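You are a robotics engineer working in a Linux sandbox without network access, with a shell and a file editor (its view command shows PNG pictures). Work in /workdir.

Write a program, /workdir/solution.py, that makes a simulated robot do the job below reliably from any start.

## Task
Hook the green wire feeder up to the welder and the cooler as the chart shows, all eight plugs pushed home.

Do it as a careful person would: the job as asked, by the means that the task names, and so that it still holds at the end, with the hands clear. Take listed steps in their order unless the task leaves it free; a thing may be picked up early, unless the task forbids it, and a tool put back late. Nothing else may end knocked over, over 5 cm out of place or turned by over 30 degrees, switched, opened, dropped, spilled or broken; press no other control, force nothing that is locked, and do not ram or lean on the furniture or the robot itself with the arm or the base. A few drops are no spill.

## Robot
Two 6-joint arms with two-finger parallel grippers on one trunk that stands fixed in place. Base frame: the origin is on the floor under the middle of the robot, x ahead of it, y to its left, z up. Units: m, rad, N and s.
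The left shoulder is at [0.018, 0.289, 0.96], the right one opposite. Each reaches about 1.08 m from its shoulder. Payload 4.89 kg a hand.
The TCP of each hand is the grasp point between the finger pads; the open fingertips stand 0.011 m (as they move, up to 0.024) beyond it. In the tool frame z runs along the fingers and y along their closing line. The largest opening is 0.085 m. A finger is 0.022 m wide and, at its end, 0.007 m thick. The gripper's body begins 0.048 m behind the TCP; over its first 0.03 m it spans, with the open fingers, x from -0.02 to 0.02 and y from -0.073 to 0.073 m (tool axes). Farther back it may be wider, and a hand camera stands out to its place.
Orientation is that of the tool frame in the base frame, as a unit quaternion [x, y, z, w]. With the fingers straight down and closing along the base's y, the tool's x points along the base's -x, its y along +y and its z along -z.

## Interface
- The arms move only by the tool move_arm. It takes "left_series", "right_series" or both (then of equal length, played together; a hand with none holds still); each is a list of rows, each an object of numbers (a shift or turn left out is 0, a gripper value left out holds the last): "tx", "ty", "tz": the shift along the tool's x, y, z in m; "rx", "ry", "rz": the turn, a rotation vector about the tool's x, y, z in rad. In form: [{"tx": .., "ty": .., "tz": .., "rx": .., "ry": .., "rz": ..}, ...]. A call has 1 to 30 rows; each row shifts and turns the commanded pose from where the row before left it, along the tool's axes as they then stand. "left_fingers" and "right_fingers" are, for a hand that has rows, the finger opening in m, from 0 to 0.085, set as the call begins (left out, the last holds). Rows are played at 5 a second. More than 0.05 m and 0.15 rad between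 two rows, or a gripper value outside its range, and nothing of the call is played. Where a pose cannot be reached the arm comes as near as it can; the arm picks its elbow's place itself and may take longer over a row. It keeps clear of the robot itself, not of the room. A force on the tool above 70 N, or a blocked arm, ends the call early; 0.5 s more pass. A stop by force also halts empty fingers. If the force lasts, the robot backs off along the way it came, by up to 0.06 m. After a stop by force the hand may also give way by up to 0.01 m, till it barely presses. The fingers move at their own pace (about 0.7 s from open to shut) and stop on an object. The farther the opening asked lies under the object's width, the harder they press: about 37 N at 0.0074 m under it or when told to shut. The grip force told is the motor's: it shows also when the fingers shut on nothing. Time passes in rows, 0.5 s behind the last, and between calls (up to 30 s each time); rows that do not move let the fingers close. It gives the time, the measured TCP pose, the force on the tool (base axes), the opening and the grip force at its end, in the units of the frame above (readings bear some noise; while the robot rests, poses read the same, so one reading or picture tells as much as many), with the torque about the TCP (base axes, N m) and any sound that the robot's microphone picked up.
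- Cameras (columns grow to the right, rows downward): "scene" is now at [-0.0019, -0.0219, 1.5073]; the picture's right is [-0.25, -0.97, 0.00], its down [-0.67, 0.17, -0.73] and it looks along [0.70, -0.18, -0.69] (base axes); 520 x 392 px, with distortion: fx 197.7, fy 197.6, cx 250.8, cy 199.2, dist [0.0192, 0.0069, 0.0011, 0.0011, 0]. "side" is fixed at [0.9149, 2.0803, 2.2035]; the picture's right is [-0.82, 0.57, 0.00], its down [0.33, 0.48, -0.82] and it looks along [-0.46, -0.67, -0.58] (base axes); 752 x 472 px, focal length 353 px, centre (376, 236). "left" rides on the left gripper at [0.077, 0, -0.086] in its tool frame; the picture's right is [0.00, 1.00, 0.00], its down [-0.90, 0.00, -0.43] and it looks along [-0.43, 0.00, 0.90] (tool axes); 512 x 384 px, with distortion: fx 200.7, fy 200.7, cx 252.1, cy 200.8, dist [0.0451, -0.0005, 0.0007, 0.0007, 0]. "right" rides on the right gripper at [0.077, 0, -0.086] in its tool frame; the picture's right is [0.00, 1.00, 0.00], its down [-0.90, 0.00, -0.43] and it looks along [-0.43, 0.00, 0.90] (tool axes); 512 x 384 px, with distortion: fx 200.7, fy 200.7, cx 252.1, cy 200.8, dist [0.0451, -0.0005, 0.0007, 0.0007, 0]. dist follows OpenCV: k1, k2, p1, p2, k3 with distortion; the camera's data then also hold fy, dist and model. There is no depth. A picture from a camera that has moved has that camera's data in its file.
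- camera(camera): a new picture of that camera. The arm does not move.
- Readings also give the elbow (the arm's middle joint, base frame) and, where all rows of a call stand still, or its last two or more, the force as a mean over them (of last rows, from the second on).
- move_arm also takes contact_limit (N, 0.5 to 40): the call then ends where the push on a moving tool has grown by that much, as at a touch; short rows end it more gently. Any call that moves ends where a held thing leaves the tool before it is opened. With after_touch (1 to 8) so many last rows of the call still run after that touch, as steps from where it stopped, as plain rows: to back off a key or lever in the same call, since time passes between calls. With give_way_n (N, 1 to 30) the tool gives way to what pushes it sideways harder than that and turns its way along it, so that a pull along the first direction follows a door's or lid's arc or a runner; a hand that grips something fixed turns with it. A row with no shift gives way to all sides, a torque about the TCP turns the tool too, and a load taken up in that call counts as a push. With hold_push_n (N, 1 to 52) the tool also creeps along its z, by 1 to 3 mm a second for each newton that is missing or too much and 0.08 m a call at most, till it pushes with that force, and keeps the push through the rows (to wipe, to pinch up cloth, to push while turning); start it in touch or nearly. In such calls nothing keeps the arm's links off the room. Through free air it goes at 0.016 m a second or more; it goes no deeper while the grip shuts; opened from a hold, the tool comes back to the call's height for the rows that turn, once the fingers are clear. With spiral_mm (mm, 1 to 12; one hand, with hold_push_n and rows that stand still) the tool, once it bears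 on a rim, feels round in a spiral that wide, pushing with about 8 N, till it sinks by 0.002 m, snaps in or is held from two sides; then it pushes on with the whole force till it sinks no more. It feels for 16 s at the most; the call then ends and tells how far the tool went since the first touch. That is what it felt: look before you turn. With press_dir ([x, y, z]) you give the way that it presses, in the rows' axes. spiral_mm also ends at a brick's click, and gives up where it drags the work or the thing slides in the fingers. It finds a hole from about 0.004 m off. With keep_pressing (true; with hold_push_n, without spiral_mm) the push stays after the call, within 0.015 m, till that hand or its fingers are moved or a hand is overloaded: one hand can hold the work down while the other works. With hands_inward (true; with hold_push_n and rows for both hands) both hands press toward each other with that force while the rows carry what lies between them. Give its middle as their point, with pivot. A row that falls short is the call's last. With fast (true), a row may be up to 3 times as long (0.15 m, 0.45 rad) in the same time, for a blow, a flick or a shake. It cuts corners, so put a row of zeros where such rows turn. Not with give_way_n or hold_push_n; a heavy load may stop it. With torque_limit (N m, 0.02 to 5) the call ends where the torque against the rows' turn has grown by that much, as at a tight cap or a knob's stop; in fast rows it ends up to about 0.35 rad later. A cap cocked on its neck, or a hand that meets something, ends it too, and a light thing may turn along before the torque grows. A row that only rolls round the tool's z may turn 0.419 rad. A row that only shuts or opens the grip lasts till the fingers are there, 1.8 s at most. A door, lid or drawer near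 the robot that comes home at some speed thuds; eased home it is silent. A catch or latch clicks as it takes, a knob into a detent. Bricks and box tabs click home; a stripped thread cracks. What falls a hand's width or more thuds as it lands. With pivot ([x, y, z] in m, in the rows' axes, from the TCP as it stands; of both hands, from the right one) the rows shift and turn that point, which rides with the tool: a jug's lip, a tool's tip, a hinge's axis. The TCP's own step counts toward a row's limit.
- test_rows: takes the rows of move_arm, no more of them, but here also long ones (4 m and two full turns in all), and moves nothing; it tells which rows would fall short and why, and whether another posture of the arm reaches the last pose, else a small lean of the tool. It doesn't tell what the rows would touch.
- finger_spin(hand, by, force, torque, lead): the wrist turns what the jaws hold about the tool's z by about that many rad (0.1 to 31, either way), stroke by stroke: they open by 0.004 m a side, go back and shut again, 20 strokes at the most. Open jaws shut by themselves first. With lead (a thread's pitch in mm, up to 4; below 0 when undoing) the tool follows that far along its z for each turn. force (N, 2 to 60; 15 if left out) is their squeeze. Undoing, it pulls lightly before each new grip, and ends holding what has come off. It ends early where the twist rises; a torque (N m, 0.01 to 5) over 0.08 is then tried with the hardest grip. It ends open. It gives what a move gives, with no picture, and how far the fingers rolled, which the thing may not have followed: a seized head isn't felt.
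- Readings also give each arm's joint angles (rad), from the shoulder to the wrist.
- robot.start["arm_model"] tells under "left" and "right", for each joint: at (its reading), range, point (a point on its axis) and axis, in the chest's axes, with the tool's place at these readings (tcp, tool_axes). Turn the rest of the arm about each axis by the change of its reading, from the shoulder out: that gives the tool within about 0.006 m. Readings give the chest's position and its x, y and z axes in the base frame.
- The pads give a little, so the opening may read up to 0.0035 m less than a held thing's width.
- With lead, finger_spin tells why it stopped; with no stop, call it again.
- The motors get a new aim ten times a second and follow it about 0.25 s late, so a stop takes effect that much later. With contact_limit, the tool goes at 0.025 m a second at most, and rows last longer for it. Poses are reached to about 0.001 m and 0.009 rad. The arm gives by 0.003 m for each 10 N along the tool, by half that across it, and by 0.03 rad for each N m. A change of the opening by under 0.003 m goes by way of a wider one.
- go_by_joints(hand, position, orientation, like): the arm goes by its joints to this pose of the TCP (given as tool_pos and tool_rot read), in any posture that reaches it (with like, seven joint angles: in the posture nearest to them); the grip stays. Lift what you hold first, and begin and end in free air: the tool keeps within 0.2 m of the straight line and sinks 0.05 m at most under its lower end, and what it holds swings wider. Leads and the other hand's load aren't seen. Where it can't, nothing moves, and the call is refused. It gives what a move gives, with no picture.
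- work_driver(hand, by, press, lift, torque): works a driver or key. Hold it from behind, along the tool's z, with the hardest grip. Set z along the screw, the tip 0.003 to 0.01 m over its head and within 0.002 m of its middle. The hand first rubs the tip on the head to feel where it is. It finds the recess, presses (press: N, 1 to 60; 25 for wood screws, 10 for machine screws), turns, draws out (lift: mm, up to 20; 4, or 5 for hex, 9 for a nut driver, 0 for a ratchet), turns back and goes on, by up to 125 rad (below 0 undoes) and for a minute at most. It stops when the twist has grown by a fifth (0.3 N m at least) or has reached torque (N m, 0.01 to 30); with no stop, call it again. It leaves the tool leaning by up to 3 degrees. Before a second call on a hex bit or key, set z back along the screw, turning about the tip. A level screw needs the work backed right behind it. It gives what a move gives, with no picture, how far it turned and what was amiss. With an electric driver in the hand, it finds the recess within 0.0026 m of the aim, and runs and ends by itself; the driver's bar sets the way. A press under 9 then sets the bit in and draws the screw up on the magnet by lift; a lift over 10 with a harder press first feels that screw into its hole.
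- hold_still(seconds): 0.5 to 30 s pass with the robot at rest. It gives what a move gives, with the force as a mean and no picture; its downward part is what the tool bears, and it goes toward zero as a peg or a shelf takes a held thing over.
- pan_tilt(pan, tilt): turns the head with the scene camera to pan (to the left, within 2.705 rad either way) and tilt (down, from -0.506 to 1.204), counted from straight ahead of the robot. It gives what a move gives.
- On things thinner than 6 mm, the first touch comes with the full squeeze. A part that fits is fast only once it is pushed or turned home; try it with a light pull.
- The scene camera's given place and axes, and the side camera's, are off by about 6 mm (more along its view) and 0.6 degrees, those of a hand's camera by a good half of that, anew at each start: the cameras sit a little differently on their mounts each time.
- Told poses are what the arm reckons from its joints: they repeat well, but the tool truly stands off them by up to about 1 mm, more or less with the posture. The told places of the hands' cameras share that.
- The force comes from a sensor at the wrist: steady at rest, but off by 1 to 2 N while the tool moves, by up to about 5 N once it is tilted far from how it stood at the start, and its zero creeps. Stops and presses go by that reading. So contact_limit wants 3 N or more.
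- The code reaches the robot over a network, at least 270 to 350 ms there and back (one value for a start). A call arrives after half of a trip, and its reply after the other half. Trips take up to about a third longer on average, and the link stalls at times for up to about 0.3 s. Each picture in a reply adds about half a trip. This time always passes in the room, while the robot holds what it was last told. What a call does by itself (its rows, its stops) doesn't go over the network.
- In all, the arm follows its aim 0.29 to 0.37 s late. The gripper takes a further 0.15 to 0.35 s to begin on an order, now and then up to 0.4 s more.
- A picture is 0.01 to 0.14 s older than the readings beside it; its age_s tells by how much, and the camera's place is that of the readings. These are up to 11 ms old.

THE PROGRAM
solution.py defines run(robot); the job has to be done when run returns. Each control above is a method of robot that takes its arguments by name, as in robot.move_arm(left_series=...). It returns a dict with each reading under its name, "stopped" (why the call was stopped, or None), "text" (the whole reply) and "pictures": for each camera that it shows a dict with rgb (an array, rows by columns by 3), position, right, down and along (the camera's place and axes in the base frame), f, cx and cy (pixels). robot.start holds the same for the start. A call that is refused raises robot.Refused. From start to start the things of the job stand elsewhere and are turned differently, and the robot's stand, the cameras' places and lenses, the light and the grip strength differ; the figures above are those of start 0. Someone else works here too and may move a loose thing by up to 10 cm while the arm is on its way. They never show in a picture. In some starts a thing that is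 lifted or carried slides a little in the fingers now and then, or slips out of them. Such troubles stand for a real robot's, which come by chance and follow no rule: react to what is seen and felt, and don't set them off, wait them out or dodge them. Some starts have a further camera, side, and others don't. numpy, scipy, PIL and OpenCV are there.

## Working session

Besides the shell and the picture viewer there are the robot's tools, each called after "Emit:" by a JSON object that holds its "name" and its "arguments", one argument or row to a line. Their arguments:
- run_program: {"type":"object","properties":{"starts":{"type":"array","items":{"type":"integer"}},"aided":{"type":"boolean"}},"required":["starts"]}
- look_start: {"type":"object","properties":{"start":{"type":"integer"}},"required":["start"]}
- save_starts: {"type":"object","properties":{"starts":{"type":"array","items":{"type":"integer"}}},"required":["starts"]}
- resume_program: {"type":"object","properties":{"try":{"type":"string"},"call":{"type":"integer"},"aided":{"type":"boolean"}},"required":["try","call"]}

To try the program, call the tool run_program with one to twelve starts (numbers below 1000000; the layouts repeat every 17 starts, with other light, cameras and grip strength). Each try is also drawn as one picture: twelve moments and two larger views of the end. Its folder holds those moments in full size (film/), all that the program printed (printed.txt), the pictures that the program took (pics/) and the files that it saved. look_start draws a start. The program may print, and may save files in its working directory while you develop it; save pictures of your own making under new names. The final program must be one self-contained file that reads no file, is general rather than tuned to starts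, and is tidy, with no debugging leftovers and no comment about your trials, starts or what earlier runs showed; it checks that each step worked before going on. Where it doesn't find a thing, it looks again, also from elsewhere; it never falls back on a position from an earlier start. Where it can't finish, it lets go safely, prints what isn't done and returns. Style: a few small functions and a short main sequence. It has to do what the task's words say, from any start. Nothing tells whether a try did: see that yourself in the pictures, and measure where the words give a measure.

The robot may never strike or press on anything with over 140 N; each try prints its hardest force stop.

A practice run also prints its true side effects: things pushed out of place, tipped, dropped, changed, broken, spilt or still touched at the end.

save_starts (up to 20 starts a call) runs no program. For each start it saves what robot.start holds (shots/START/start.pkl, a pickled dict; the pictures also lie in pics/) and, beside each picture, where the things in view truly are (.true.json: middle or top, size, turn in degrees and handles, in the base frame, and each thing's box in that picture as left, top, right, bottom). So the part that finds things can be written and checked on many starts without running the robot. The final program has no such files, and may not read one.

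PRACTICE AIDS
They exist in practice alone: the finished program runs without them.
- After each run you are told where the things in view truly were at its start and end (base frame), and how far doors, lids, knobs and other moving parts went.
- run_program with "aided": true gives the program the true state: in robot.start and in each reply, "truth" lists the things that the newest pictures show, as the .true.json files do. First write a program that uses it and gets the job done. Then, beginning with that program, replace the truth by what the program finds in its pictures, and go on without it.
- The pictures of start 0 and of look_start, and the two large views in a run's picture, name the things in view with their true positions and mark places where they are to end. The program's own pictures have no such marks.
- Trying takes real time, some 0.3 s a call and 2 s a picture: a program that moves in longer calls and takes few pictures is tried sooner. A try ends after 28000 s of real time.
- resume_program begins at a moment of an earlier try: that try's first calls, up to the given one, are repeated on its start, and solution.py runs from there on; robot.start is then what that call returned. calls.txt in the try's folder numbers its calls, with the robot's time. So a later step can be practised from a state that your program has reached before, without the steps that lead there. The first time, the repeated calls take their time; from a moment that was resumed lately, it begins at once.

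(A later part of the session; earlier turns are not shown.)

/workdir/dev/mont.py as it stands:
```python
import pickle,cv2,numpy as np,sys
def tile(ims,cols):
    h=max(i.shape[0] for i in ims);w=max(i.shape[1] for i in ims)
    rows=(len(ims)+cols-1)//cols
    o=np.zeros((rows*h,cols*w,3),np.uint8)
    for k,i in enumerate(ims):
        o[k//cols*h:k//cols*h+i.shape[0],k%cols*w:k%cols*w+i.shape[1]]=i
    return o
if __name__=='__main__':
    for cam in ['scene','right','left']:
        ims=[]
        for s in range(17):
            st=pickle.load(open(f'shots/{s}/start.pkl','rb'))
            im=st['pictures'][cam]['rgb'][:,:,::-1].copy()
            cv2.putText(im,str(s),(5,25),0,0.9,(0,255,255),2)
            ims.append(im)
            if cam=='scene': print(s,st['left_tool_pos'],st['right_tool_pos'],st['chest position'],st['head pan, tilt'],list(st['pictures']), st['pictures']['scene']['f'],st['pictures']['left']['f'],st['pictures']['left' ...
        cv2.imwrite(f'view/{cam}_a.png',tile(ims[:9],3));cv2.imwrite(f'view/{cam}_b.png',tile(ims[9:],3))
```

View /workdir/view/a.png

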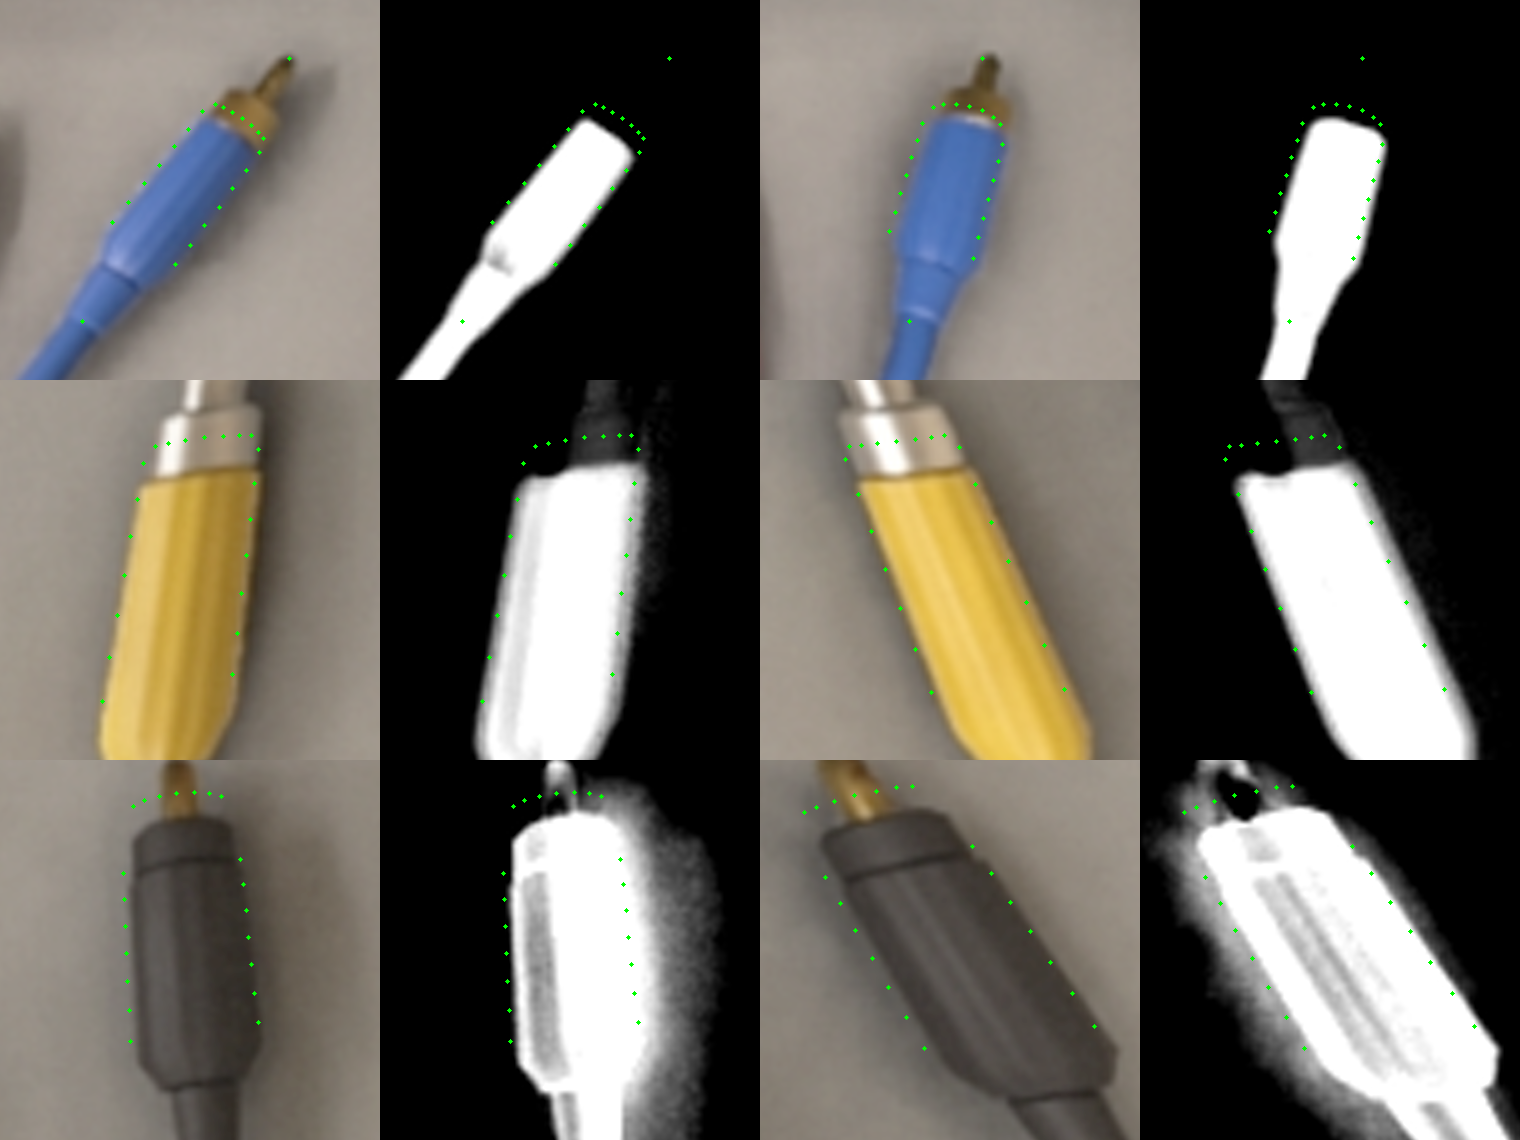

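```bash
cd /workdir; ls; ls runs dev src view; cat src/p1.py
```

```text
dev
pics
runs
shots
solution.py
src
start0
view
dev:
base.py
cam.py
fitgrip.py
grip.pkl
mont.py
show.py
t1.py
t2.py
t3.py
t4.py

runs:
002_start0
003_start0
004_start0
005_start0
005_start1
005_start10
005_start11
005_start2
005_start3
005_start4
005_start5
005_start6
005_start7
005_start8
005_start9
006_start1
006_start14
006_start15
006_start4
006_start8
006_start9

src:
p1.py

view:
a.png
b.png
left_a.png
left_b.png
right_a.png
right_b.png
scene_a.png
scene_b.png
"""Hook the wire feeder up to the cooler and the welder.

The chart asks for four leads: RETURN to RETURN (red hose), FLOW to FLOW (blue hose),
CONTROL to CONTROL (yellow lead) and POWER to the welder's + (black lead).
Lengths are in m, angles in rad, forces in N, places in the base frame.
"""
from collections import namedtuple
from dataclasses import dataclass, field
from itertools import product

import cv2
import numpy as np
from scipy.ndimage import gaussian_filter1d, map_coordinates
from scipy.optimize import least_squares
from scipy.spatial.transform import Rotation

UP = np.array([0.0, 0.0, 1.0])

# ---------------------------------------------------------------- the shape of things

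# The hand camera's place and axes (right, down, along) in the tool frame.
CAMERA_AT = np.array([0.077, 0.0, -0.086])
CAMERA_AXES = np.array([[0, 1, 0], [-0.9026, 0, -0.4305], [-0.4305, 0, 0.9026]])
# Edges of one half of the open gripper (palm, knuckle, pad) in the tool frame.
GRIPPER_EDGES = np.array([
    [[0.01020, 0.00240, -0.05090], [0.01010, 0.00760, -0.04940]],
    [[0.01010, 0.00910, -0.04930], [0.01010, 0.01510, -0.04940]],
    [[0.00830, 0.01730, -0.05140], [0.00800, 0.01990, -0.05250]],
    [[0.01630, 0.02470, -0.05560], [0.01640, 0.03210, -0.04700]],
    [[-0.01060, 0.04270, -0.02510], [-0.01060, 0.04270, 0.00410]],
    [[-0.00490, 0.04270, 0.01000], [0.00520, 0.04270, 0.01000]],
    [[0.01100, 0.04420, 0.00370], [0.01120, 0.04420, -0.02480]]])

# A plug is measured from its shoulder, which meets the panel when it is home.
Lead = namedtuple("Lead", "radius pin")
LEADS = {"blue": Lead(0.0085, 0.012), "black": Lead(0.0125, 0.013),
         "red": Lead(0.0085, 0.012), "yellow": Lead(0.0095, 0.008)}
COLLAR, BODY, PLUG_LENGTH = 0.010, 0.046, 0.064

# Each machine's sockets from left to right, their spacing and its half width.
Machine = namedtuple("Machine", "rings spacing half_width")
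MACHINES = {"cooler": Machine(("red", "blue"), 0.066, 0.08),
            "feeder": Machine(("blue", "red", "yellow", "black"), 0.068, 0.145),
            "welder": Machine(("black", "yellow", "black"), 0.066, 0.105)}
RING_RADIUS, SOCKET_HEIGHT = 0.0186, 0.061


def unit(v):
    return v / np.linalg.norm(v, axis=-1, keepdims=True)


def heading(yaw, pitch=0.0):
    return np.array([np.cos(yaw) * np.cos(pitch), np.sin(yaw) * np.cos(pitch), np.sin(pitch)])


def grid(*axes):
    return np.stack(np.meshgrid(*axes, indexing="ij"), -1)


# ---------------------------------------------------------------- pictures

class View:
    """A hand camera's picture, with its pose corrected by the error of its mount."""

    def __init__(self, picture, error=np.zeros(6)):
        told = np.array([picture["right"], picture["down"], picture["along"]])
        self.position = np.array(picture["position"]) + error[:3] @ told
        self.axes = Rotation.from_rotvec(error[3:]).as_matrix() @ told
        self.picture = picture
        self.maps = {}

    def project(self, points):
        p = self.picture
        local = (points - self.position) @ self.axes.T
        depth = np.maximum(local[..., 2], 1e-3)
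        x, y = local[..., 0] / depth, local[..., 1] / depth
        k1, k2, p1, p2, _ = p["dist"]
        r2 = np.minimum(x * x + y * y, 9.0)
        gain = 1 + r2 * (k1 + r2 * k2)
        return np.stack([p["f"] * (x * gain + 2 * p1 * x * y + p2 * (r2 + 2 * x * x)) + p["cx"],
                         p["fy"] * (y * gain + p1 * (r2 + 2 * y * y) + 2 * p2 * x * y) + p["cy"]], -1)

    def map(self, name):
        """How much each pixel looks like the named colour, from 0 to 1."""
        if not self.maps:
            self.maps = colour_maps(self.picture["rgb"])
        return self.maps[name]

    def at_pixels(self, name, pixels):
        """Values of a map at pixels; NaN outside the picture and where the gripper may be."""
        image = self.map(name)
        values = map_coordinates(image, [pixels[..., 1], pixels[..., 0]], order=1, cval=np.nan)
        if name != "shade":
            u, v = (pixels[..., 0] - self.picture["cx"]), pixels[..., 1] - self.picture["cy"]
            values[v > 24 + np.maximum(0.45 * (abs(u) - 130), 0)] = np.nan
        return values

    def at(self, name, points):
        return self.at_pixels(name, self.project(points))


def colour_maps(rgb):
    r, g, b = np.moveaxis(rgb.astype(np.float32), -1, 0)
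    top, low = np.maximum(r, np.maximum(g, b)), np.minimum(r, np.minimum(g, b))
    plain = top[(top - low < 0.25 * top) & (top > 55)]
    bench = np.median(plain) if plain.size else 128.0

    def ramp(value, zero, one):
        return np.clip((value - zero) / (one - zero), 0, 1)

    return {"red": ramp((r - 1.3 * np.maximum(g, b)) / (top + 15), 0.0, 0.42),
            "blue": ramp((b - r) / (top + 15), 0.12, 0.52) * ramp(b - g, 0, 10),
            "yellow": ramp((np.minimum(r, 1.25 * g) - b) / (top + 15), 0.2, 0.62),
            "brass": ramp((np.minimum(r, 1.25 * g) - b) / (top + 15), 0.15, 0.38),
            "black": ramp(top / bench, 0.7, 0.35),
            "bright": top / 100,
            "shade": (r + g + b) / -250}


def seen_mean(values):
    """Mean over the first axis of what was in sight; 0 where nothing was."""
    values = np.asarray(values)
    return np.nansum(values, 0) / np.maximum(np.isfinite(values).sum(0), 1)


def line_samples(view, lines):
    """Pixels and outward normals of an outline, given as polylines with the inside on their right."""
    pixels = view.project(lines)
    along = unit(pixels[:, 1:] - pixels[:, :-1]).reshape(-1, 2)
    middles = (pixels[:, 1:] + pixels[:, :-1]).reshape(-1, 2) / 2
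    return middles, np.c_[along[:, 1], -along[:, 0]]


def nearest_edges(view, name, pixels, normals, reach):
    """The sharpest fall of a map along each normal within reach: its pixel and a weight."""
    steps = np.arange(-reach - 1, reach + 1.01, 0.25)
    profile = view.at_pixels(name, pixels[:, None] + steps[:, None] * normals[:, None])
    fall = -4 * gaussian_filter1d(np.nan_to_num(profile), 2.5, axis=1, order=1)
    rows, best = np.arange(len(fall)), fall[:, 4:-4].argmax(1) + 4
    before, peak, after = (fall[rows, best + k] for k in (-1, 0, 1))
    bend = np.minimum(before - 2 * peak + after, -1e-9)
    offset = steps[best] + 0.25 * np.clip(0.5 * (before - after) / bend, -1, 1)
    weight = np.clip(peak / 0.1 - 0.3, 0, 1) * np.isfinite(profile).all(1)
    return pixels + offset[:, None] * normals, weight


def fit_outline(views, name, outline, guess, spread, reaches):
    """Fit outline(view, parameters) to the edges of a map; gives the parameters and the share that fits."""
    def samples(view, parameters):
        return line_samples(*outline(view, parameters))

    def misses(parameters, edges):
        return np.concatenate([((samples(view, parameters)[0] - found) * normals).sum(1)
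                               for view, (found, normals, _) in zip(views, edges)])

    guess = best = np.array(guess, float)
    for reach in reaches:
        edges = []
        for view in views:
            pixels, normals = samples(view, best)
            found, weight = nearest_edges(view, name, pixels, normals, reach)
            edges.append((found, normals, weight))
        weights = np.concatenate([edge[2] for edge in edges])

        def cost(parameters):
            miss = misses(parameters, edges) / (0.25 * reach)
            return np.r_[2 * weights * np.sign(miss) * np.sqrt(np.log1p(miss ** 2)), (parameters - guess) / spread]

        best = least_squares(cost, best, x_scale=spread, max_nfev=30).x
    return best, np.mean((abs(misses(best, edges)) < 1) & (weights > 0.3))


def mount_error(pictures):
    """How the hand camera sits off its told place, from the outline of the open gripper; None if unclear.

    The brightest of each pixel over several pictures leaves the dark gripper on a light ground.
    """
    mount = dict(pictures[0], position=CAMERA_AT, **dict(zip(("right", "down", "along"), CAMERA_AXES)),
                 rgb=np.max([picture["rgb"] for picture in pictures], 0))
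    view = View(mount)
    ends = np.concatenate([GRIPPER_EDGES, GRIPPER_EDGES[:, ::-1] * [1, -1, 1]])
    lines = np.linspace(ends[:, 0], ends[:, 1], 9, axis=1)
    shifts = grid(*[np.arange(-0.012, 0.0121, 0.001)] * 3).reshape(-1, 3)
    pixels = view.project(lines[:, 1::2].reshape(-1, 3) - (shifts @ CAMERA_AXES)[:, None])
    normals = line_samples(view, lines)[1][1::2]
    fall = view.at_pixels("shade", pixels - 2 * normals) - view.at_pixels("shade", pixels + 2 * normals)
    shift = shifts[np.clip(np.nan_to_num(fall), 0, 0.5).sum(1).argmax()]
    error, share = fit_outline([view], "shade", lambda _, e: (View(mount, e), lines), np.r_[shift, 0, 0, 0],
                               np.array([0.004] * 6), (3, 2, 1.5, 1))
    return error if share > 0.6 else None


# ---------------------------------------------------------------- machines

@dataclass
class Panel:
    """A machine's front: the middle of its row of sockets and the way that plugs go in."""
    name: str
    middle: np.ndarray
    yaw: float

    @property
    def inward(self):
        return heading(self.yaw)

    @property
    def leftward(self):
        return heading(self.yaw + np.pi / 2)

    @property
    def sockets(self):
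        machine = MACHINES[self.name]
        places = np.arange(len(machine.rings))[::-1] - (len(machine.rings) - 1) / 2
        return self.middle + machine.spacing * places[:, None] * self.leftward

    def socket(self, colour):
        """The socket for a lead; of the welder's two power sockets the left one, +."""
        return self.sockets[MACHINES[self.name].rings.index(colour)]


def circle(radius, count, leftward=np.array([0.0, 1.0, 0.0])):
    angles = np.linspace(0, 2 * np.pi, count + 1)[:, None]
    return radius * (np.cos(angles) * leftward + np.sin(angles) * UP)


def ring_scores(views, colour, places):
    """How much a socket of this colour seems to stand at each place."""
    def around(view, name, radius):
        return view.at(name, places[..., None, :] + circle(radius, 8)[:-1]).mean(-1)

    name, on, inside = ("brass", 0.009, 0.001) if colour == "black" else (colour, 0.016, 0.007)
    return seen_mean([around(view, name, on) - np.maximum(around(view, name, 0.024), 0.7 * around(view, name, inside))
                      for view in views])


def fit_panel(views, panel):
    """The panel's pose, refined on the rims of its sockets; None if they are not there."""
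    def outline(view, pose):
        moved = Panel(panel.name, pose[:3], pose[3])
        return view, moved.sockets[:, None] + circle(RING_RADIUS, 20, moved.leftward)

    pose, share = fit_outline(views, "bright", outline, [*panel.middle, panel.yaw],
                              np.array([0.02, 0.02, 0.02, 0.2]), (4, 3, 2, 1.5))
    return Panel(panel.name, pose[:3], pose[3]) if share > 0.35 else None


def find_panels(views):
    """Search the space in front of the robot for each machine's row of coloured sockets."""
    step = 0.004
    places = grid(np.arange(0.76, 1.1, step), np.arange(-0.8, 0.45, step), np.arange(0.76, 0.87, 0.02))
    scores = {colour: ring_scores(views, colour, places) for colour in LEADS}
    panels = {}
    for name, machine in MACHINES.items():
        found = []
        for yaw in np.arange(-0.48, 0.5, 0.06):
            shifts = np.rint(Panel(name, np.zeros(3), yaw).sockets[:, :2] / step).astype(int)
            rings = [np.roll(scores[colour], -shift, (0, 1)) for colour, shift in zip(machine.rings, shifts)]
            score = np.min(rings, 0) + np.mean(rings, 0)
            found.append((score.max(), yaw, places.reshape(-1, 3)[score.argmax()]))
        score, yaw, middle = max(found, key=lambda f: f[0])
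        panel = fit_panel(views, Panel(name, middle, yaw)) if score > 0.5 else None
        if panel:
            panels[name] = panel
    return panels


def depth_in(panel, points, margin=0.0):
    """How far points lie behind a machine's front; -1 for those beside the machine."""
    offset = points - panel.middle
    beside = abs(offset @ panel.leftward) > MACHINES[panel.name].half_width + margin
    return np.where(beside, -1.0, offset @ panel.inward)


# ---------------------------------------------------------------- plugs

@dataclass
class Plug:
    colour: str
    shoulder: np.ndarray
    yaw: float
    pitch: float = 0.0

    @property
    def axis(self):
        return heading(self.yaw, self.pitch)

    @property
    def middle(self):
        return self.shoulder - 0.028 * self.axis


def plug_outline(view, plug):
    """Both flanks of a plug's body and the front end of its colour, as the view sees them."""
    radius, axis = LEADS[plug.colour].radius, plug.axis
    sight = view.position - plug.middle
    side = unit(np.cross(axis, sight))
    facing = np.cross(side, axis)
    flank = plug.shoulder - np.linspace(BODY - 0.002, COLLAR + 0.002, 7)[:, None] * axis
    if plug.colour == "black":
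        front, rim = plug.shoulder, radius - 0.001
        facing = -facing if sight @ axis > 0 else facing
    else:
        front, rim = plug.shoulder - COLLAR * axis, radius
    angles = np.linspace(0.6, np.pi - 0.6, 7)[:, None]
    arc = front + rim * (np.sin(angles) * facing - np.cos(angles) * side)
    return np.array([flank - radius * side, arc, flank[::-1] + radius * side])


def fit_plug(views, plug):
    """The plug's pose, refined on its outline, and the share of the outline that fits."""
    def moved(pose):
        return Plug(plug.colour, pose[:3] + 0.028 * heading(*pose[3:]), *pose[3:])

    pose, share = fit_outline(views, plug.colour, lambda view, pose: (view, plug_outline(view, moved(pose))),
                              [*plug.middle, plug.yaw, plug.pitch], np.array([0.008, 0.008, 0.004, 0.2, 0.08]),
                              (4, 3, 2, 1.5))
    return moved(pose), share


def patch_kernel(yaw, back, front, inner, outer, step):
    """A filter that averages over a strip on both sides of an axis, measured from a plug's middle."""
    offsets = grid(*[np.arange(-25, 26) * step] * 2)
    along, across = offsets @ heading(yaw)[:2], abs(offsets @ heading(yaw + np.pi / 2)[:2])
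    inside = np.minimum(np.minimum(along - back, front - along), np.minimum(across - inner, outer - across))
    kernel = np.clip(inside / step + 0.5, 0, 1)
    return (kernel / kernel.sum()).astype(np.float32)


def plug_candidates(views, colour, height, panels):
    """Places and headings, best first, where the bench seen from above shows a plug-shaped patch."""
    step, radius = 0.002, LEADS[colour].radius
    middle = np.mean([view.position[1] for view in views])
    places = grid(np.arange(0.52, 1.0, step), np.arange(middle - 0.33, middle + 0.33, step), [height])[:, :, 0]
    on_bench = np.all([depth_in(panel, places, 0.02) < -0.004 for panel in panels.values()], 0)
    image = (seen_mean([view.at(colour, places) for view in views]) * on_bench).astype(np.float32)
    end = 0.028 if colour == "black" else 0.028 - COLLAR
    yaws, scores = np.arange(-np.pi, np.pi, np.pi / 18), []
    for yaw in yaws:
        body, flanks, ahead, cable = (cv2.filter2D(image, -1, patch_kernel(yaw, *patch, step)) for patch in (
            (-0.018, end - 0.002, 0.5 * radius, radius), (-0.018, end, radius + 0.004, radius + 0.009),
            (end + 0.004, end + 0.014, -1, radius), (-0.046, -0.028, -1, 0.004)))
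        scores.append(body - flanks - ahead + 0.3 * cable)
    score, turn = np.max(scores, 0), np.argmax(scores, 0)
    for _ in range(4):
        best = np.unravel_index(score.argmax(), score.shape)
        if score[best] > 0.55:
            yield Plug(colour, places[best] + 0.028 * heading(yaws[turn[best]]), yaws[turn[best]]), score[best]
        score[np.linalg.norm(places - places[best], axis=-1) < 0.03] = 0
```

```bash
cd /workdir; cat dev/base.py; echo ------; cat dev/t3.py; echo -----; cat dev/t4.py; echo ----; cat solution.py
```

```text
import numpy as np, cv2, pickle
from scipy.spatial.transform import Rotation as Rot

def tool_rot(yaw, tilt):
    return Rot.from_euler('z', yaw) * Rot.from_euler('y', np.pi - tilt)

class Arm:
    def __init__(s, robot, hand):
        s.robot, s.hand = robot, hand
        s.take(robot.start); s.sync()
    def take(s, r):
        s.r = r
        s.pos = np.array(r[s.hand + '_tool_pos']); s.rot = Rot.from_quat(r[s.hand + '_tool_rot'])
        s.force = np.array(r[s.hand + '_contact_force']); s.gap = r[s.hand + '_finger_gap']
    def sync(s):
        s.cp, s.cr = s.pos.copy(), s.rot
    def rows(s, p, R, step=0.04, turn=0.12):
        d = (s.cr.inv() * R).as_rotvec()
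        n = int(max(1, np.ceil(np.linalg.norm(p - s.cp) / step), np.ceil(np.linalg.norm(d) / turn)))
        out = []
        for i in range(n):
            Ri = s.cr * Rot.from_rotvec(d * i / n)
            t = Ri.inv().apply((p - s.cp) / n)
            out.append(dict(zip(('tx','ty','tz','rx','ry','rz'), map(float, [*t, *(d / n)]))))
        return out
    def go(s, p, R=None, fingers=None, step=0.04, still=0, **kw):
        p = np.array(p, float); R = s.cr if R is None else R
        rows = s.rows(p, R, step) + [{'tx':0.0}]*still
        if fingers is not None: kw[s.hand + '_fingers'] = fingers
        for i in range(0, len(rows), 30):
            r = s.robot.move_arm(**{s.hand + '_series': rows[i:i+30]}, **kw)
            s.take(r)
            if r['stopped']: break
        s.cp, s.cr = p, R
        if r["stopped"]: print(s.hand, 'go', np.round(p,4), '->', s.pos, 'rot err', round((s.rot.inv()*R).magnitude(),4), 'F', s.force, 'gap', s.gap, r['stopped'], list(r.get('pictures',{})), r['clock'])
        if r['stopped']: s.sync()
        return r
    def cam_to(s, c, yaw, tilt, **kw):
        R = tool_rot(yaw, tilt)
        return s.go(np.array(c) - R.apply([0.077,0,-0.086]), R, **kw)
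------
import sys,pickle,time; sys.path.insert(0,'src');sys.path.insert(0,'dev')
from p1 import *
np.set_printoptions(precision=1,suppress=True,linewidth=200)
R=[]
for s in (1,4,8,9,14,15):
    o=pickle.load(open(f'runs/006_start{s}/views.pkl','rb'));st=pickle.load(open(f'shots/{s}/start.pkl','rb'))
    E={h:mount_error([st['pictures'][h],o[h,'cal'],o[h,'survey']]) for h in ('left','right')}
    E1={h:mount_error([o[h,'cal']]) for h in ('left','right')}
    print(s,[(E[h]*1e3,None if E1[h] is None else (E1[h]-E[h])*1e3) for h in E])
    V={k:View(p,E[k[0]]) for k,p in o.items() if k[0]!='truth'}
    P=find_panels([V['left','survey'],V['right','survey']])
    T={(t['name'],tuple(t['centre'])):t for k,v in o.items() if k[0]=='truth' for t in v if 'plug' in t['name']}
    for h,cols in (('left',('red','blue')),('right',('yellow','black'))):
        vs=[v for k,v in V.items() if k[0]==h and k[1]!='cal']
        for n,p in P.items():
            w=[v for v in vs if abs(v.position[1]-p.middle[1])<0.25]
            q=fit_panel(w,p) if len(w)>2 else None
            if q: print('    ',h,n,q.middle*1e3,round(np.degrees(q.yaw),1),end='')
        print()
        for c in cols:
            for p,sc in plug_candidates(vs,c,0.74+LEADS[c].radius,P):
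                w=sorted(vs,key=lambda v:np.linalg.norm(v.position-p.middle))[:3]
                q,share=fit_plug(w,p)
                ctr=q.shoulder-(0.064-LEADS[c].pin)/2*q.axis
                t=min((t for t in T.values() if t['name'].startswith(c)),key=lambda t:np.linalg.norm(ctr-t['centre']))
                d=(ctr-t['centre'])*1e3;dy=np.degrees(q.yaw)-t['yaw']-90
                print('      ',c,round(sc,2),round(share,2),d,round(dy,1),round(np.degrees(q.pitch),1),end=';');R.append([*d,dy,np.degrees(q.pitch)])
            print()
R=np.array(R);print(np.median(R,0),np.median(abs(R-np.median(R,0)),0)*1.5)
-----
import sys,pickle,time; sys.path.insert(0,'src');sys.path.insert(0,'dev')
from p1 import *
from mont import tile
np.set_printoptions(precision=1,suppress=True,linewidth=200)
ims=[]
def overlay(v,pts,c,sc=7,w=28,img=None):
    u=v.project(c);x0,y0=int(u[0]-w),int(u[1]-w)
    src=v.picture['rgb'][:,:,::-1] if img is None else np.repeat((np.clip(v.map(img),0,1)*255).astype(np.uint8)[...,None],3,2)
    im=cv2.warpAffine(src,np.array([[sc,0,-x0*sc],[0,sc,-y0*sc]],float),(2*w*sc,2*w*sc),flags=cv2.INTER_CUBIC)
    if img is None: im=(255*(im/255.)**0.7).astype(np.uint8)
    for p in v.project(pts.reshape(-1,3)): cv2.circle(im,(int((p[0]-x0)*sc),int((p[1]-y0)*sc)),2,(0,255,0),-1)
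    return im[::-1,::-1]
if __name__=='__main__':
  for s in (4,):
    o=pickle.load(open(f'runs/006_start{s}/views.pkl','rb'));st=pickle.load(open(f'shots/{s}/start.pkl','rb'))
    E={h:mount_error([st['pictures'][h],o[h,'cal'],o[h,'survey']]) for h in ('left','right')}
    V={k:View(p,E[k[0]]) for k,p in o.items() if k[0]!='truth'}
    T={(t['name'],tuple(t['centre'])):t for k,v in o.items() if k[0]=='truth' for t in v if 'plug' in t['name']}
    for c,h in (('blue','left'),('yellow','right'),('black','right')):
        t=[t for t in T.values() if t['name'].startswith(c)][0];yaw=np.radians(t['yaw']+90)
        p=Plug(c,np.array([*t['centre'][:2],.74+LEADS[c].radius])+(0.064-LEADS[c].pin)/2*heading(yaw),yaw)
        w=sorted([v for k,v in V.items() if k[0]==h and k[1]!='cal'],key=lambda v:np.linalg.norm(v.position-p.middle))[:2]
        for v in w:
            pts=np.r_[plug_outline(v,p).reshape(-1,3),[p.shoulder+LEADS[c].pin*p.axis,p.shoulder-0.064*p.axis]]
            ims+=[overlay(v,pts,p.middle,5,38),overlay(v,pts,p.middle,5,38,c)]
  cv2.imwrite('view/a.png',tile(ims,4))
----
import numpy as np, cv2, pickle
from scipy.spatial.transform import Rotation as Rot

def tool_rot(yaw, tilt):
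    return Rot.from_euler('z', yaw) * Rot.from_euler('y', np.pi - tilt)

class Arm:
    def __init__(s, robot, hand):
        s.robot, s.hand = robot, hand
        s.take(robot.start); s.sync()
    def take(s, r):
        s.r = r
        s.pos = np.array(r[s.hand + '_tool_pos']); s.rot = Rot.from_quat(r[s.hand + '_tool_rot'])
        s.force = np.array(r[s.hand + '_contact_force']); s.gap = r[s.hand + '_finger_gap']
    def sync(s):
        s.cp, s.cr = s.pos.copy(), s.rot
    def rows(s, p, R, step=0.04, turn=0.12):
        d = (s.cr.inv() * R).as_rotvec()
        n = int(max(1, np.ceil(np.linalg.norm(p - s.cp) / step), np.ceil(np.linalg.norm(d) / turn)))
        out = []
        for i in range(n):
            Ri = s.cr * Rot.from_rotvec(d * i / n)
            t = Ri.inv().apply((p - s.cp) / n)
            out.append(dict(zip(('tx','ty','tz','rx','ry','rz'), map(float, [*t, *(d / n)]))))
        return out
    def go(s, p, R=None, fingers=None, step=0.04, still=0, **kw):
        p = np.array(p, float); R = s.cr if R is None else R
        rows = s.rows(p, R, step) + [{'tx':0.0}]*still
        if fingers is not None: kw[s.hand + '_fingers'] = fingers
        for i in range(0, len(rows), 30):
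            r = s.robot.move_arm(**{s.hand + '_series': rows[i:i+30]}, **kw)
            s.take(r)
            if r['stopped']: break
        s.cp, s.cr = p, R
        if r["stopped"]: print(s.hand, 'go', np.round(p,4), '->', s.pos, 'rot err', round((s.rot.inv()*R).magnitude(),4), 'F', s.force, 'gap', s.gap, r['stopped'], list(r.get('pictures',{})), r['clock'])
        if r['stopped']: s.sync()
        return r
    def cam_to(s, c, yaw, tilt, **kw):
        R = tool_rot(yaw, tilt)
        return s.go(np.array(c) - R.apply([0.077,0,-0.086]), R, **kw)
def run(robot):
    L, R = Arm(robot,'left'), Arm(robot,'right')
    d = np.radians
    out={}
    def v(A,name,*a,**k):
        A.cam_to(*a,still=1,**k); r=robot.camera(camera=A.hand); out[A.hand,name]=r['pictures'][A.hand]; out['truth',A.hand,name]=r['truth']
    for A,y0,ys,park in ((L,0.08,(0.2,0.1,0.0,-0.1),0.35),(R,-0.33,(-0.5,-0.4,-0.3,-0.2,-0.1),-0.4)):
        v(A,'survey',[0.58,y0,1.02],0,d(30))
        v(A,'cal',[0.60,y0,0.96],0,d(-20))
        for i,y in enumerate(ys):
            v(A,y,[0.70,y,1.02] if i%2==0 else [0.73,y,0.97],0,d(8))
        A.go([0.45,park,1.15],tool_rot(0,0))
    pickle.dump(out,open('views.pkl','wb'))
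```

View /workdir/start0/pics/000_scene.png

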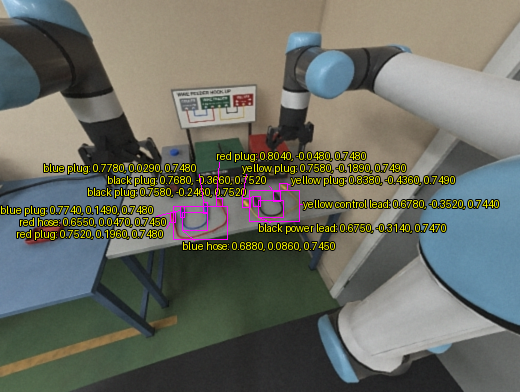

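View /workdir/view/a.png

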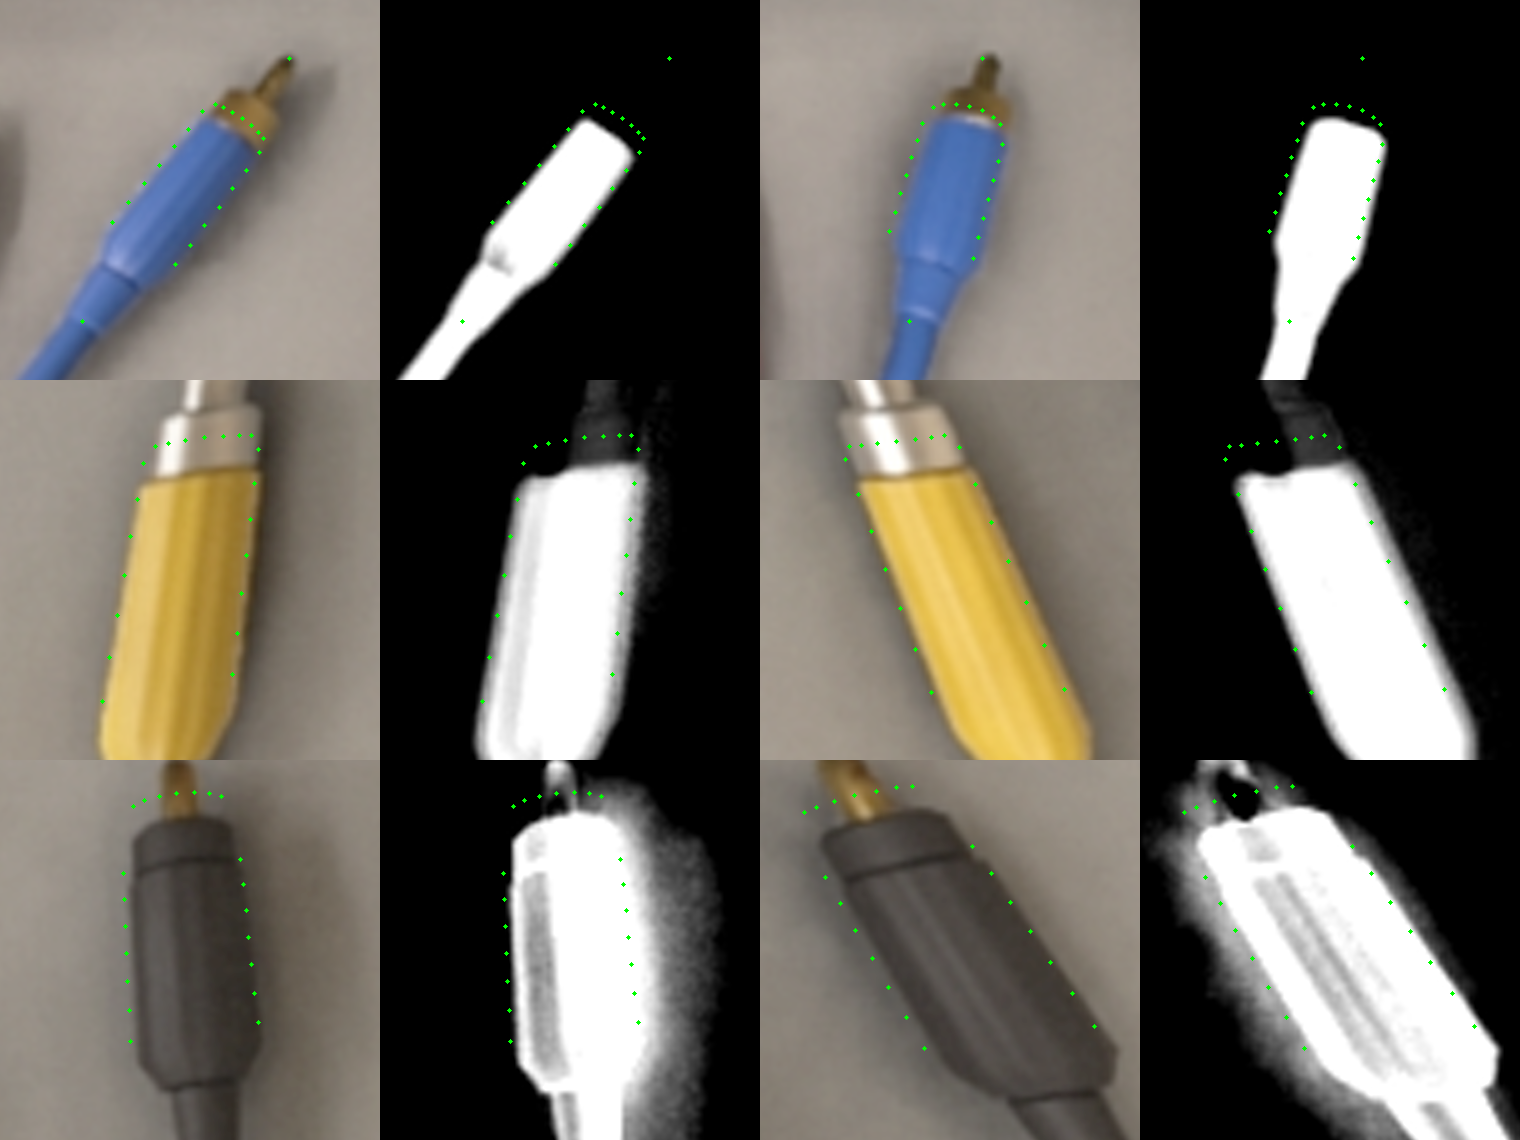

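```bash
cd /workdir; cat dev/show.py dev/mont.py; ls runs/004_start0 runs/004_start0/* runs/006_start4/pics; cat shots/0/pics/*scene*.true.json | head -150
```

```text
import sys,glob,cv2,os
sys.path.insert(0,'/workdir/dev')
from mont import tile
# usage: show.py out cols scale files...
out,cols,sc=sys.argv[1],int(sys.argv[2]),float(sys.argv[3])
ims=[]
for f in sys.argv[4:]:
    im=cv2.imread(f)
    if 'left' in f or 'right' in f: im=im[::-1,::-1].copy()
    im=cv2.resize(im,None,fx=sc,fy=sc,interpolation=cv2.INTER_CUBIC if sc>1 else cv2.INTER_AREA)
    cv2.putText(im,os.path.basename(f)[:-4],(5,15),0,0.5,(0,255,255),1)
    ims.append(im)
cv2.imwrite('/workdir/view/'+out+'.png',tile(ims,cols))
import pickle,cv2,numpy as np,sys
def tile(ims,cols):
    h=max(i.shape[0] for i in ims);w=max(i.shape[1] for i in ims)
    rows=(len(ims)+cols-1)//cols
    o=np.zeros((rows*h,cols*w,3),np.uint8)
    for k,i in enumerate(ims):
        o[k//cols*h:k//cols*h+i.shape[0],k%cols*w:k%cols*w+i.shape[1]]=i
    return o
if __name__=='__main__':
    for cam in ['scene','right','left']:
        ims=[]
        for s in range(17):
            st=pickle.load(open(f'shots/{s}/start.pkl','rb'))
            im=st['pictures'][cam]['rgb'][:,:,::-1].copy()
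            cv2.putText(im,str(s),(5,25),0,0.9,(0,255,255),2)
            ims.append(im)
            if cam=='scene': print(s,st['left_tool_pos'],st['right_tool_pos'],st['chest position'],st['head pan, tilt'],list(st['pictures']), st['pictures']['scene']['f'],st['pictures']['left']['f'],st['pictures']['left']['rgb'].shape)
        cv2.imwrite(f'view/{cam}_a.png',tile(ims[:9],3));cv2.imwrite(f'view/{cam}_b.png',tile(ims[9:],3))
runs/004_start0/calls.txt
runs/004_start0/film.png
runs/004_start0/printed.txt
runs/004_start0/solution.py

runs/004_start0:
calls.txt
film
film.png
pics
printed.txt
solution.py

runs/004_start0/film:
00_0s.png
01_7s.png
02_7s.png
03_13s.png
04_20s.png
05_20s.png
06_26s.png
07_26s.png
08_40s.png
09_46s.png
10_46s.png
11_50s.png

runs/004_start0/pics:
000_left.json
000_left.png
000_right.json
000_right.png
000_scene.json
000_scene.png
000_side.json
000_side.png
004_right.json
004_right.png
005_left.json
005_left.png
010_right.json
010_right.png
011_left.json
011_left.png
013_right.json
013_right.png
014_left.json
014_left.png
017_right.json
017_right.png
018_left.json
018_left.png
020_right.json
020_right.png
021_left.json
021_left.png
024_right.json
024_right.png
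025_left.json
025_left.png
027_right.json
027_right.png
028_left.json
028_left.png
031_right.json
031_right.png
032_left.json
032_left.png
034_right.json
034_right.png
035_left.json
035_left.png
038_right.json
038_right.png
039_left.json
039_left.png
041_right.json
041_right.png
042_left.json
042_left.png

runs/006_start4/pics:
000_left.json
000_left.png
000_right.json
000_right.png
000_scene.json
000_scene.png
000_side.json
000_side.png
002_left.json
002_left.png
005_left.json
005_left.png
007_left.json
007_left.png
009_left.json
009_left.png
012_left.json
012_left.png
014_left.json
014_left.png
019_right.json
019_right.png
022_right.json
022_right.png
024_right.json
024_right.png
027_right.json
027_right.png
029_right.json
029_right.png
032_right.json
032_right.png
034_right.json
034_right.png
{"time_s": 0.0, "things": [{"name": "black power lead", "centre": [0.675, -0.314, 0.747], "corners": [[0.721, -0.249, 0.752], [0.65, -0.273, 0.745], [0.657, -0.358, 0.745], [0.732, -0.369, 0.752]], "top_z": 0.752, "box": [258, 200, 283, 217]}, {"name": "black plug", "centre": [0.758, -0.246, 0.752], "size": [0.025, 0.025, 0.077], "yaw": -85.0, "tilt": 90, "foot_top_z": [0.74, 0.765], "box": [253, 196, 260, 206]}, {"name": "black plug", "centre": [0.768, -0.366, 0.752], "size": [0.025, 0.025, 0.077], "yaw": -85.0, "tilt": 90, "foot_top_z": [0.74, 0.765], "box": [273, 191, 280, 201]}, {"name": "yellow control lead", "centre": [0.678, -0.352, 0.744], "corners": [[0.725, -0.2, 0.749], [0.625, -0.249, 0.743], [0.694, -0.468, 0.743], [0.806, -0.447, 0.749]], "top_z": 0.749, "box": [249, 190, 299, 221]}, {"name": "yellow plug", "centre": [0.758, -0.189, 0.749], "size": [0.019, 0.019, 0.072], "yaw": -72.0, "tilt": 90, "foot_top_z": [0.74, 0.759], "box": [242, 198, 250, 207]}, {"name": "yellow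 plug", "centre": [0.838, -0.436, 0.749], "size": [0.019, 0.019, 0.072], "yaw": -72.0, "tilt": 90, "foot_top_z": [0.74, 0.759], "box": [279, 183, 287, 190]}, {"name": "blue hose", "centre": [0.688, 0.086, 0.745], "corners": [[0.738, 0.148, 0.748], [0.667, 0.129, 0.744], [0.67, 0.042, 0.744], [0.742, 0.028, 0.748]], "top_z": 0.748, "box": [182, 212, 207, 230]}, {"name": "blue plug", "centre": [0.774, 0.149, 0.748], "size": [0.017, 0.017, 0.076], "yaw": -88.0, "tilt": 90, "foot_top_z": [0.74, 0.757], "box": [180, 206, 184, 217]}, {"name": "blue plug", "centre": [0.778, 0.029, 0.748], "size": [0.017, 0.017, 0.076], "yaw": -88.0, "tilt": 90, "foot_top_z": [0.74, 0.757], "box": [203, 202, 207, 213]}, {"name": "red hose", "centre": [0.655, 0.047, 0.745], "corners": [[0.717, 0.189, 0.748], [0.612, 0.15, 0.744], [0.651, -0.057, 0.744], [0.769, -0.056, 0.748]], "top_z": 0.748, "box": [173, 206, 227, 239]}, {"name": "red plug", "centre": [0.752, 0.196, 0.748], "size": [0.017, 0.017, 0.076], "yaw": -78.0, "tilt": 90, "foot_top_z": [0.74, 0.757], "box": [170, 212, 175, 222]}, {"name": "red plug", "centre": [0.804, -0.048, 0.748], "size": [0.017, 0.017, 0.076], "yaw": -78.0, "tilt": 90, "foot_top_z": [0.74, 0.757], "box": [216, 198, 222, 206]}]}
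```

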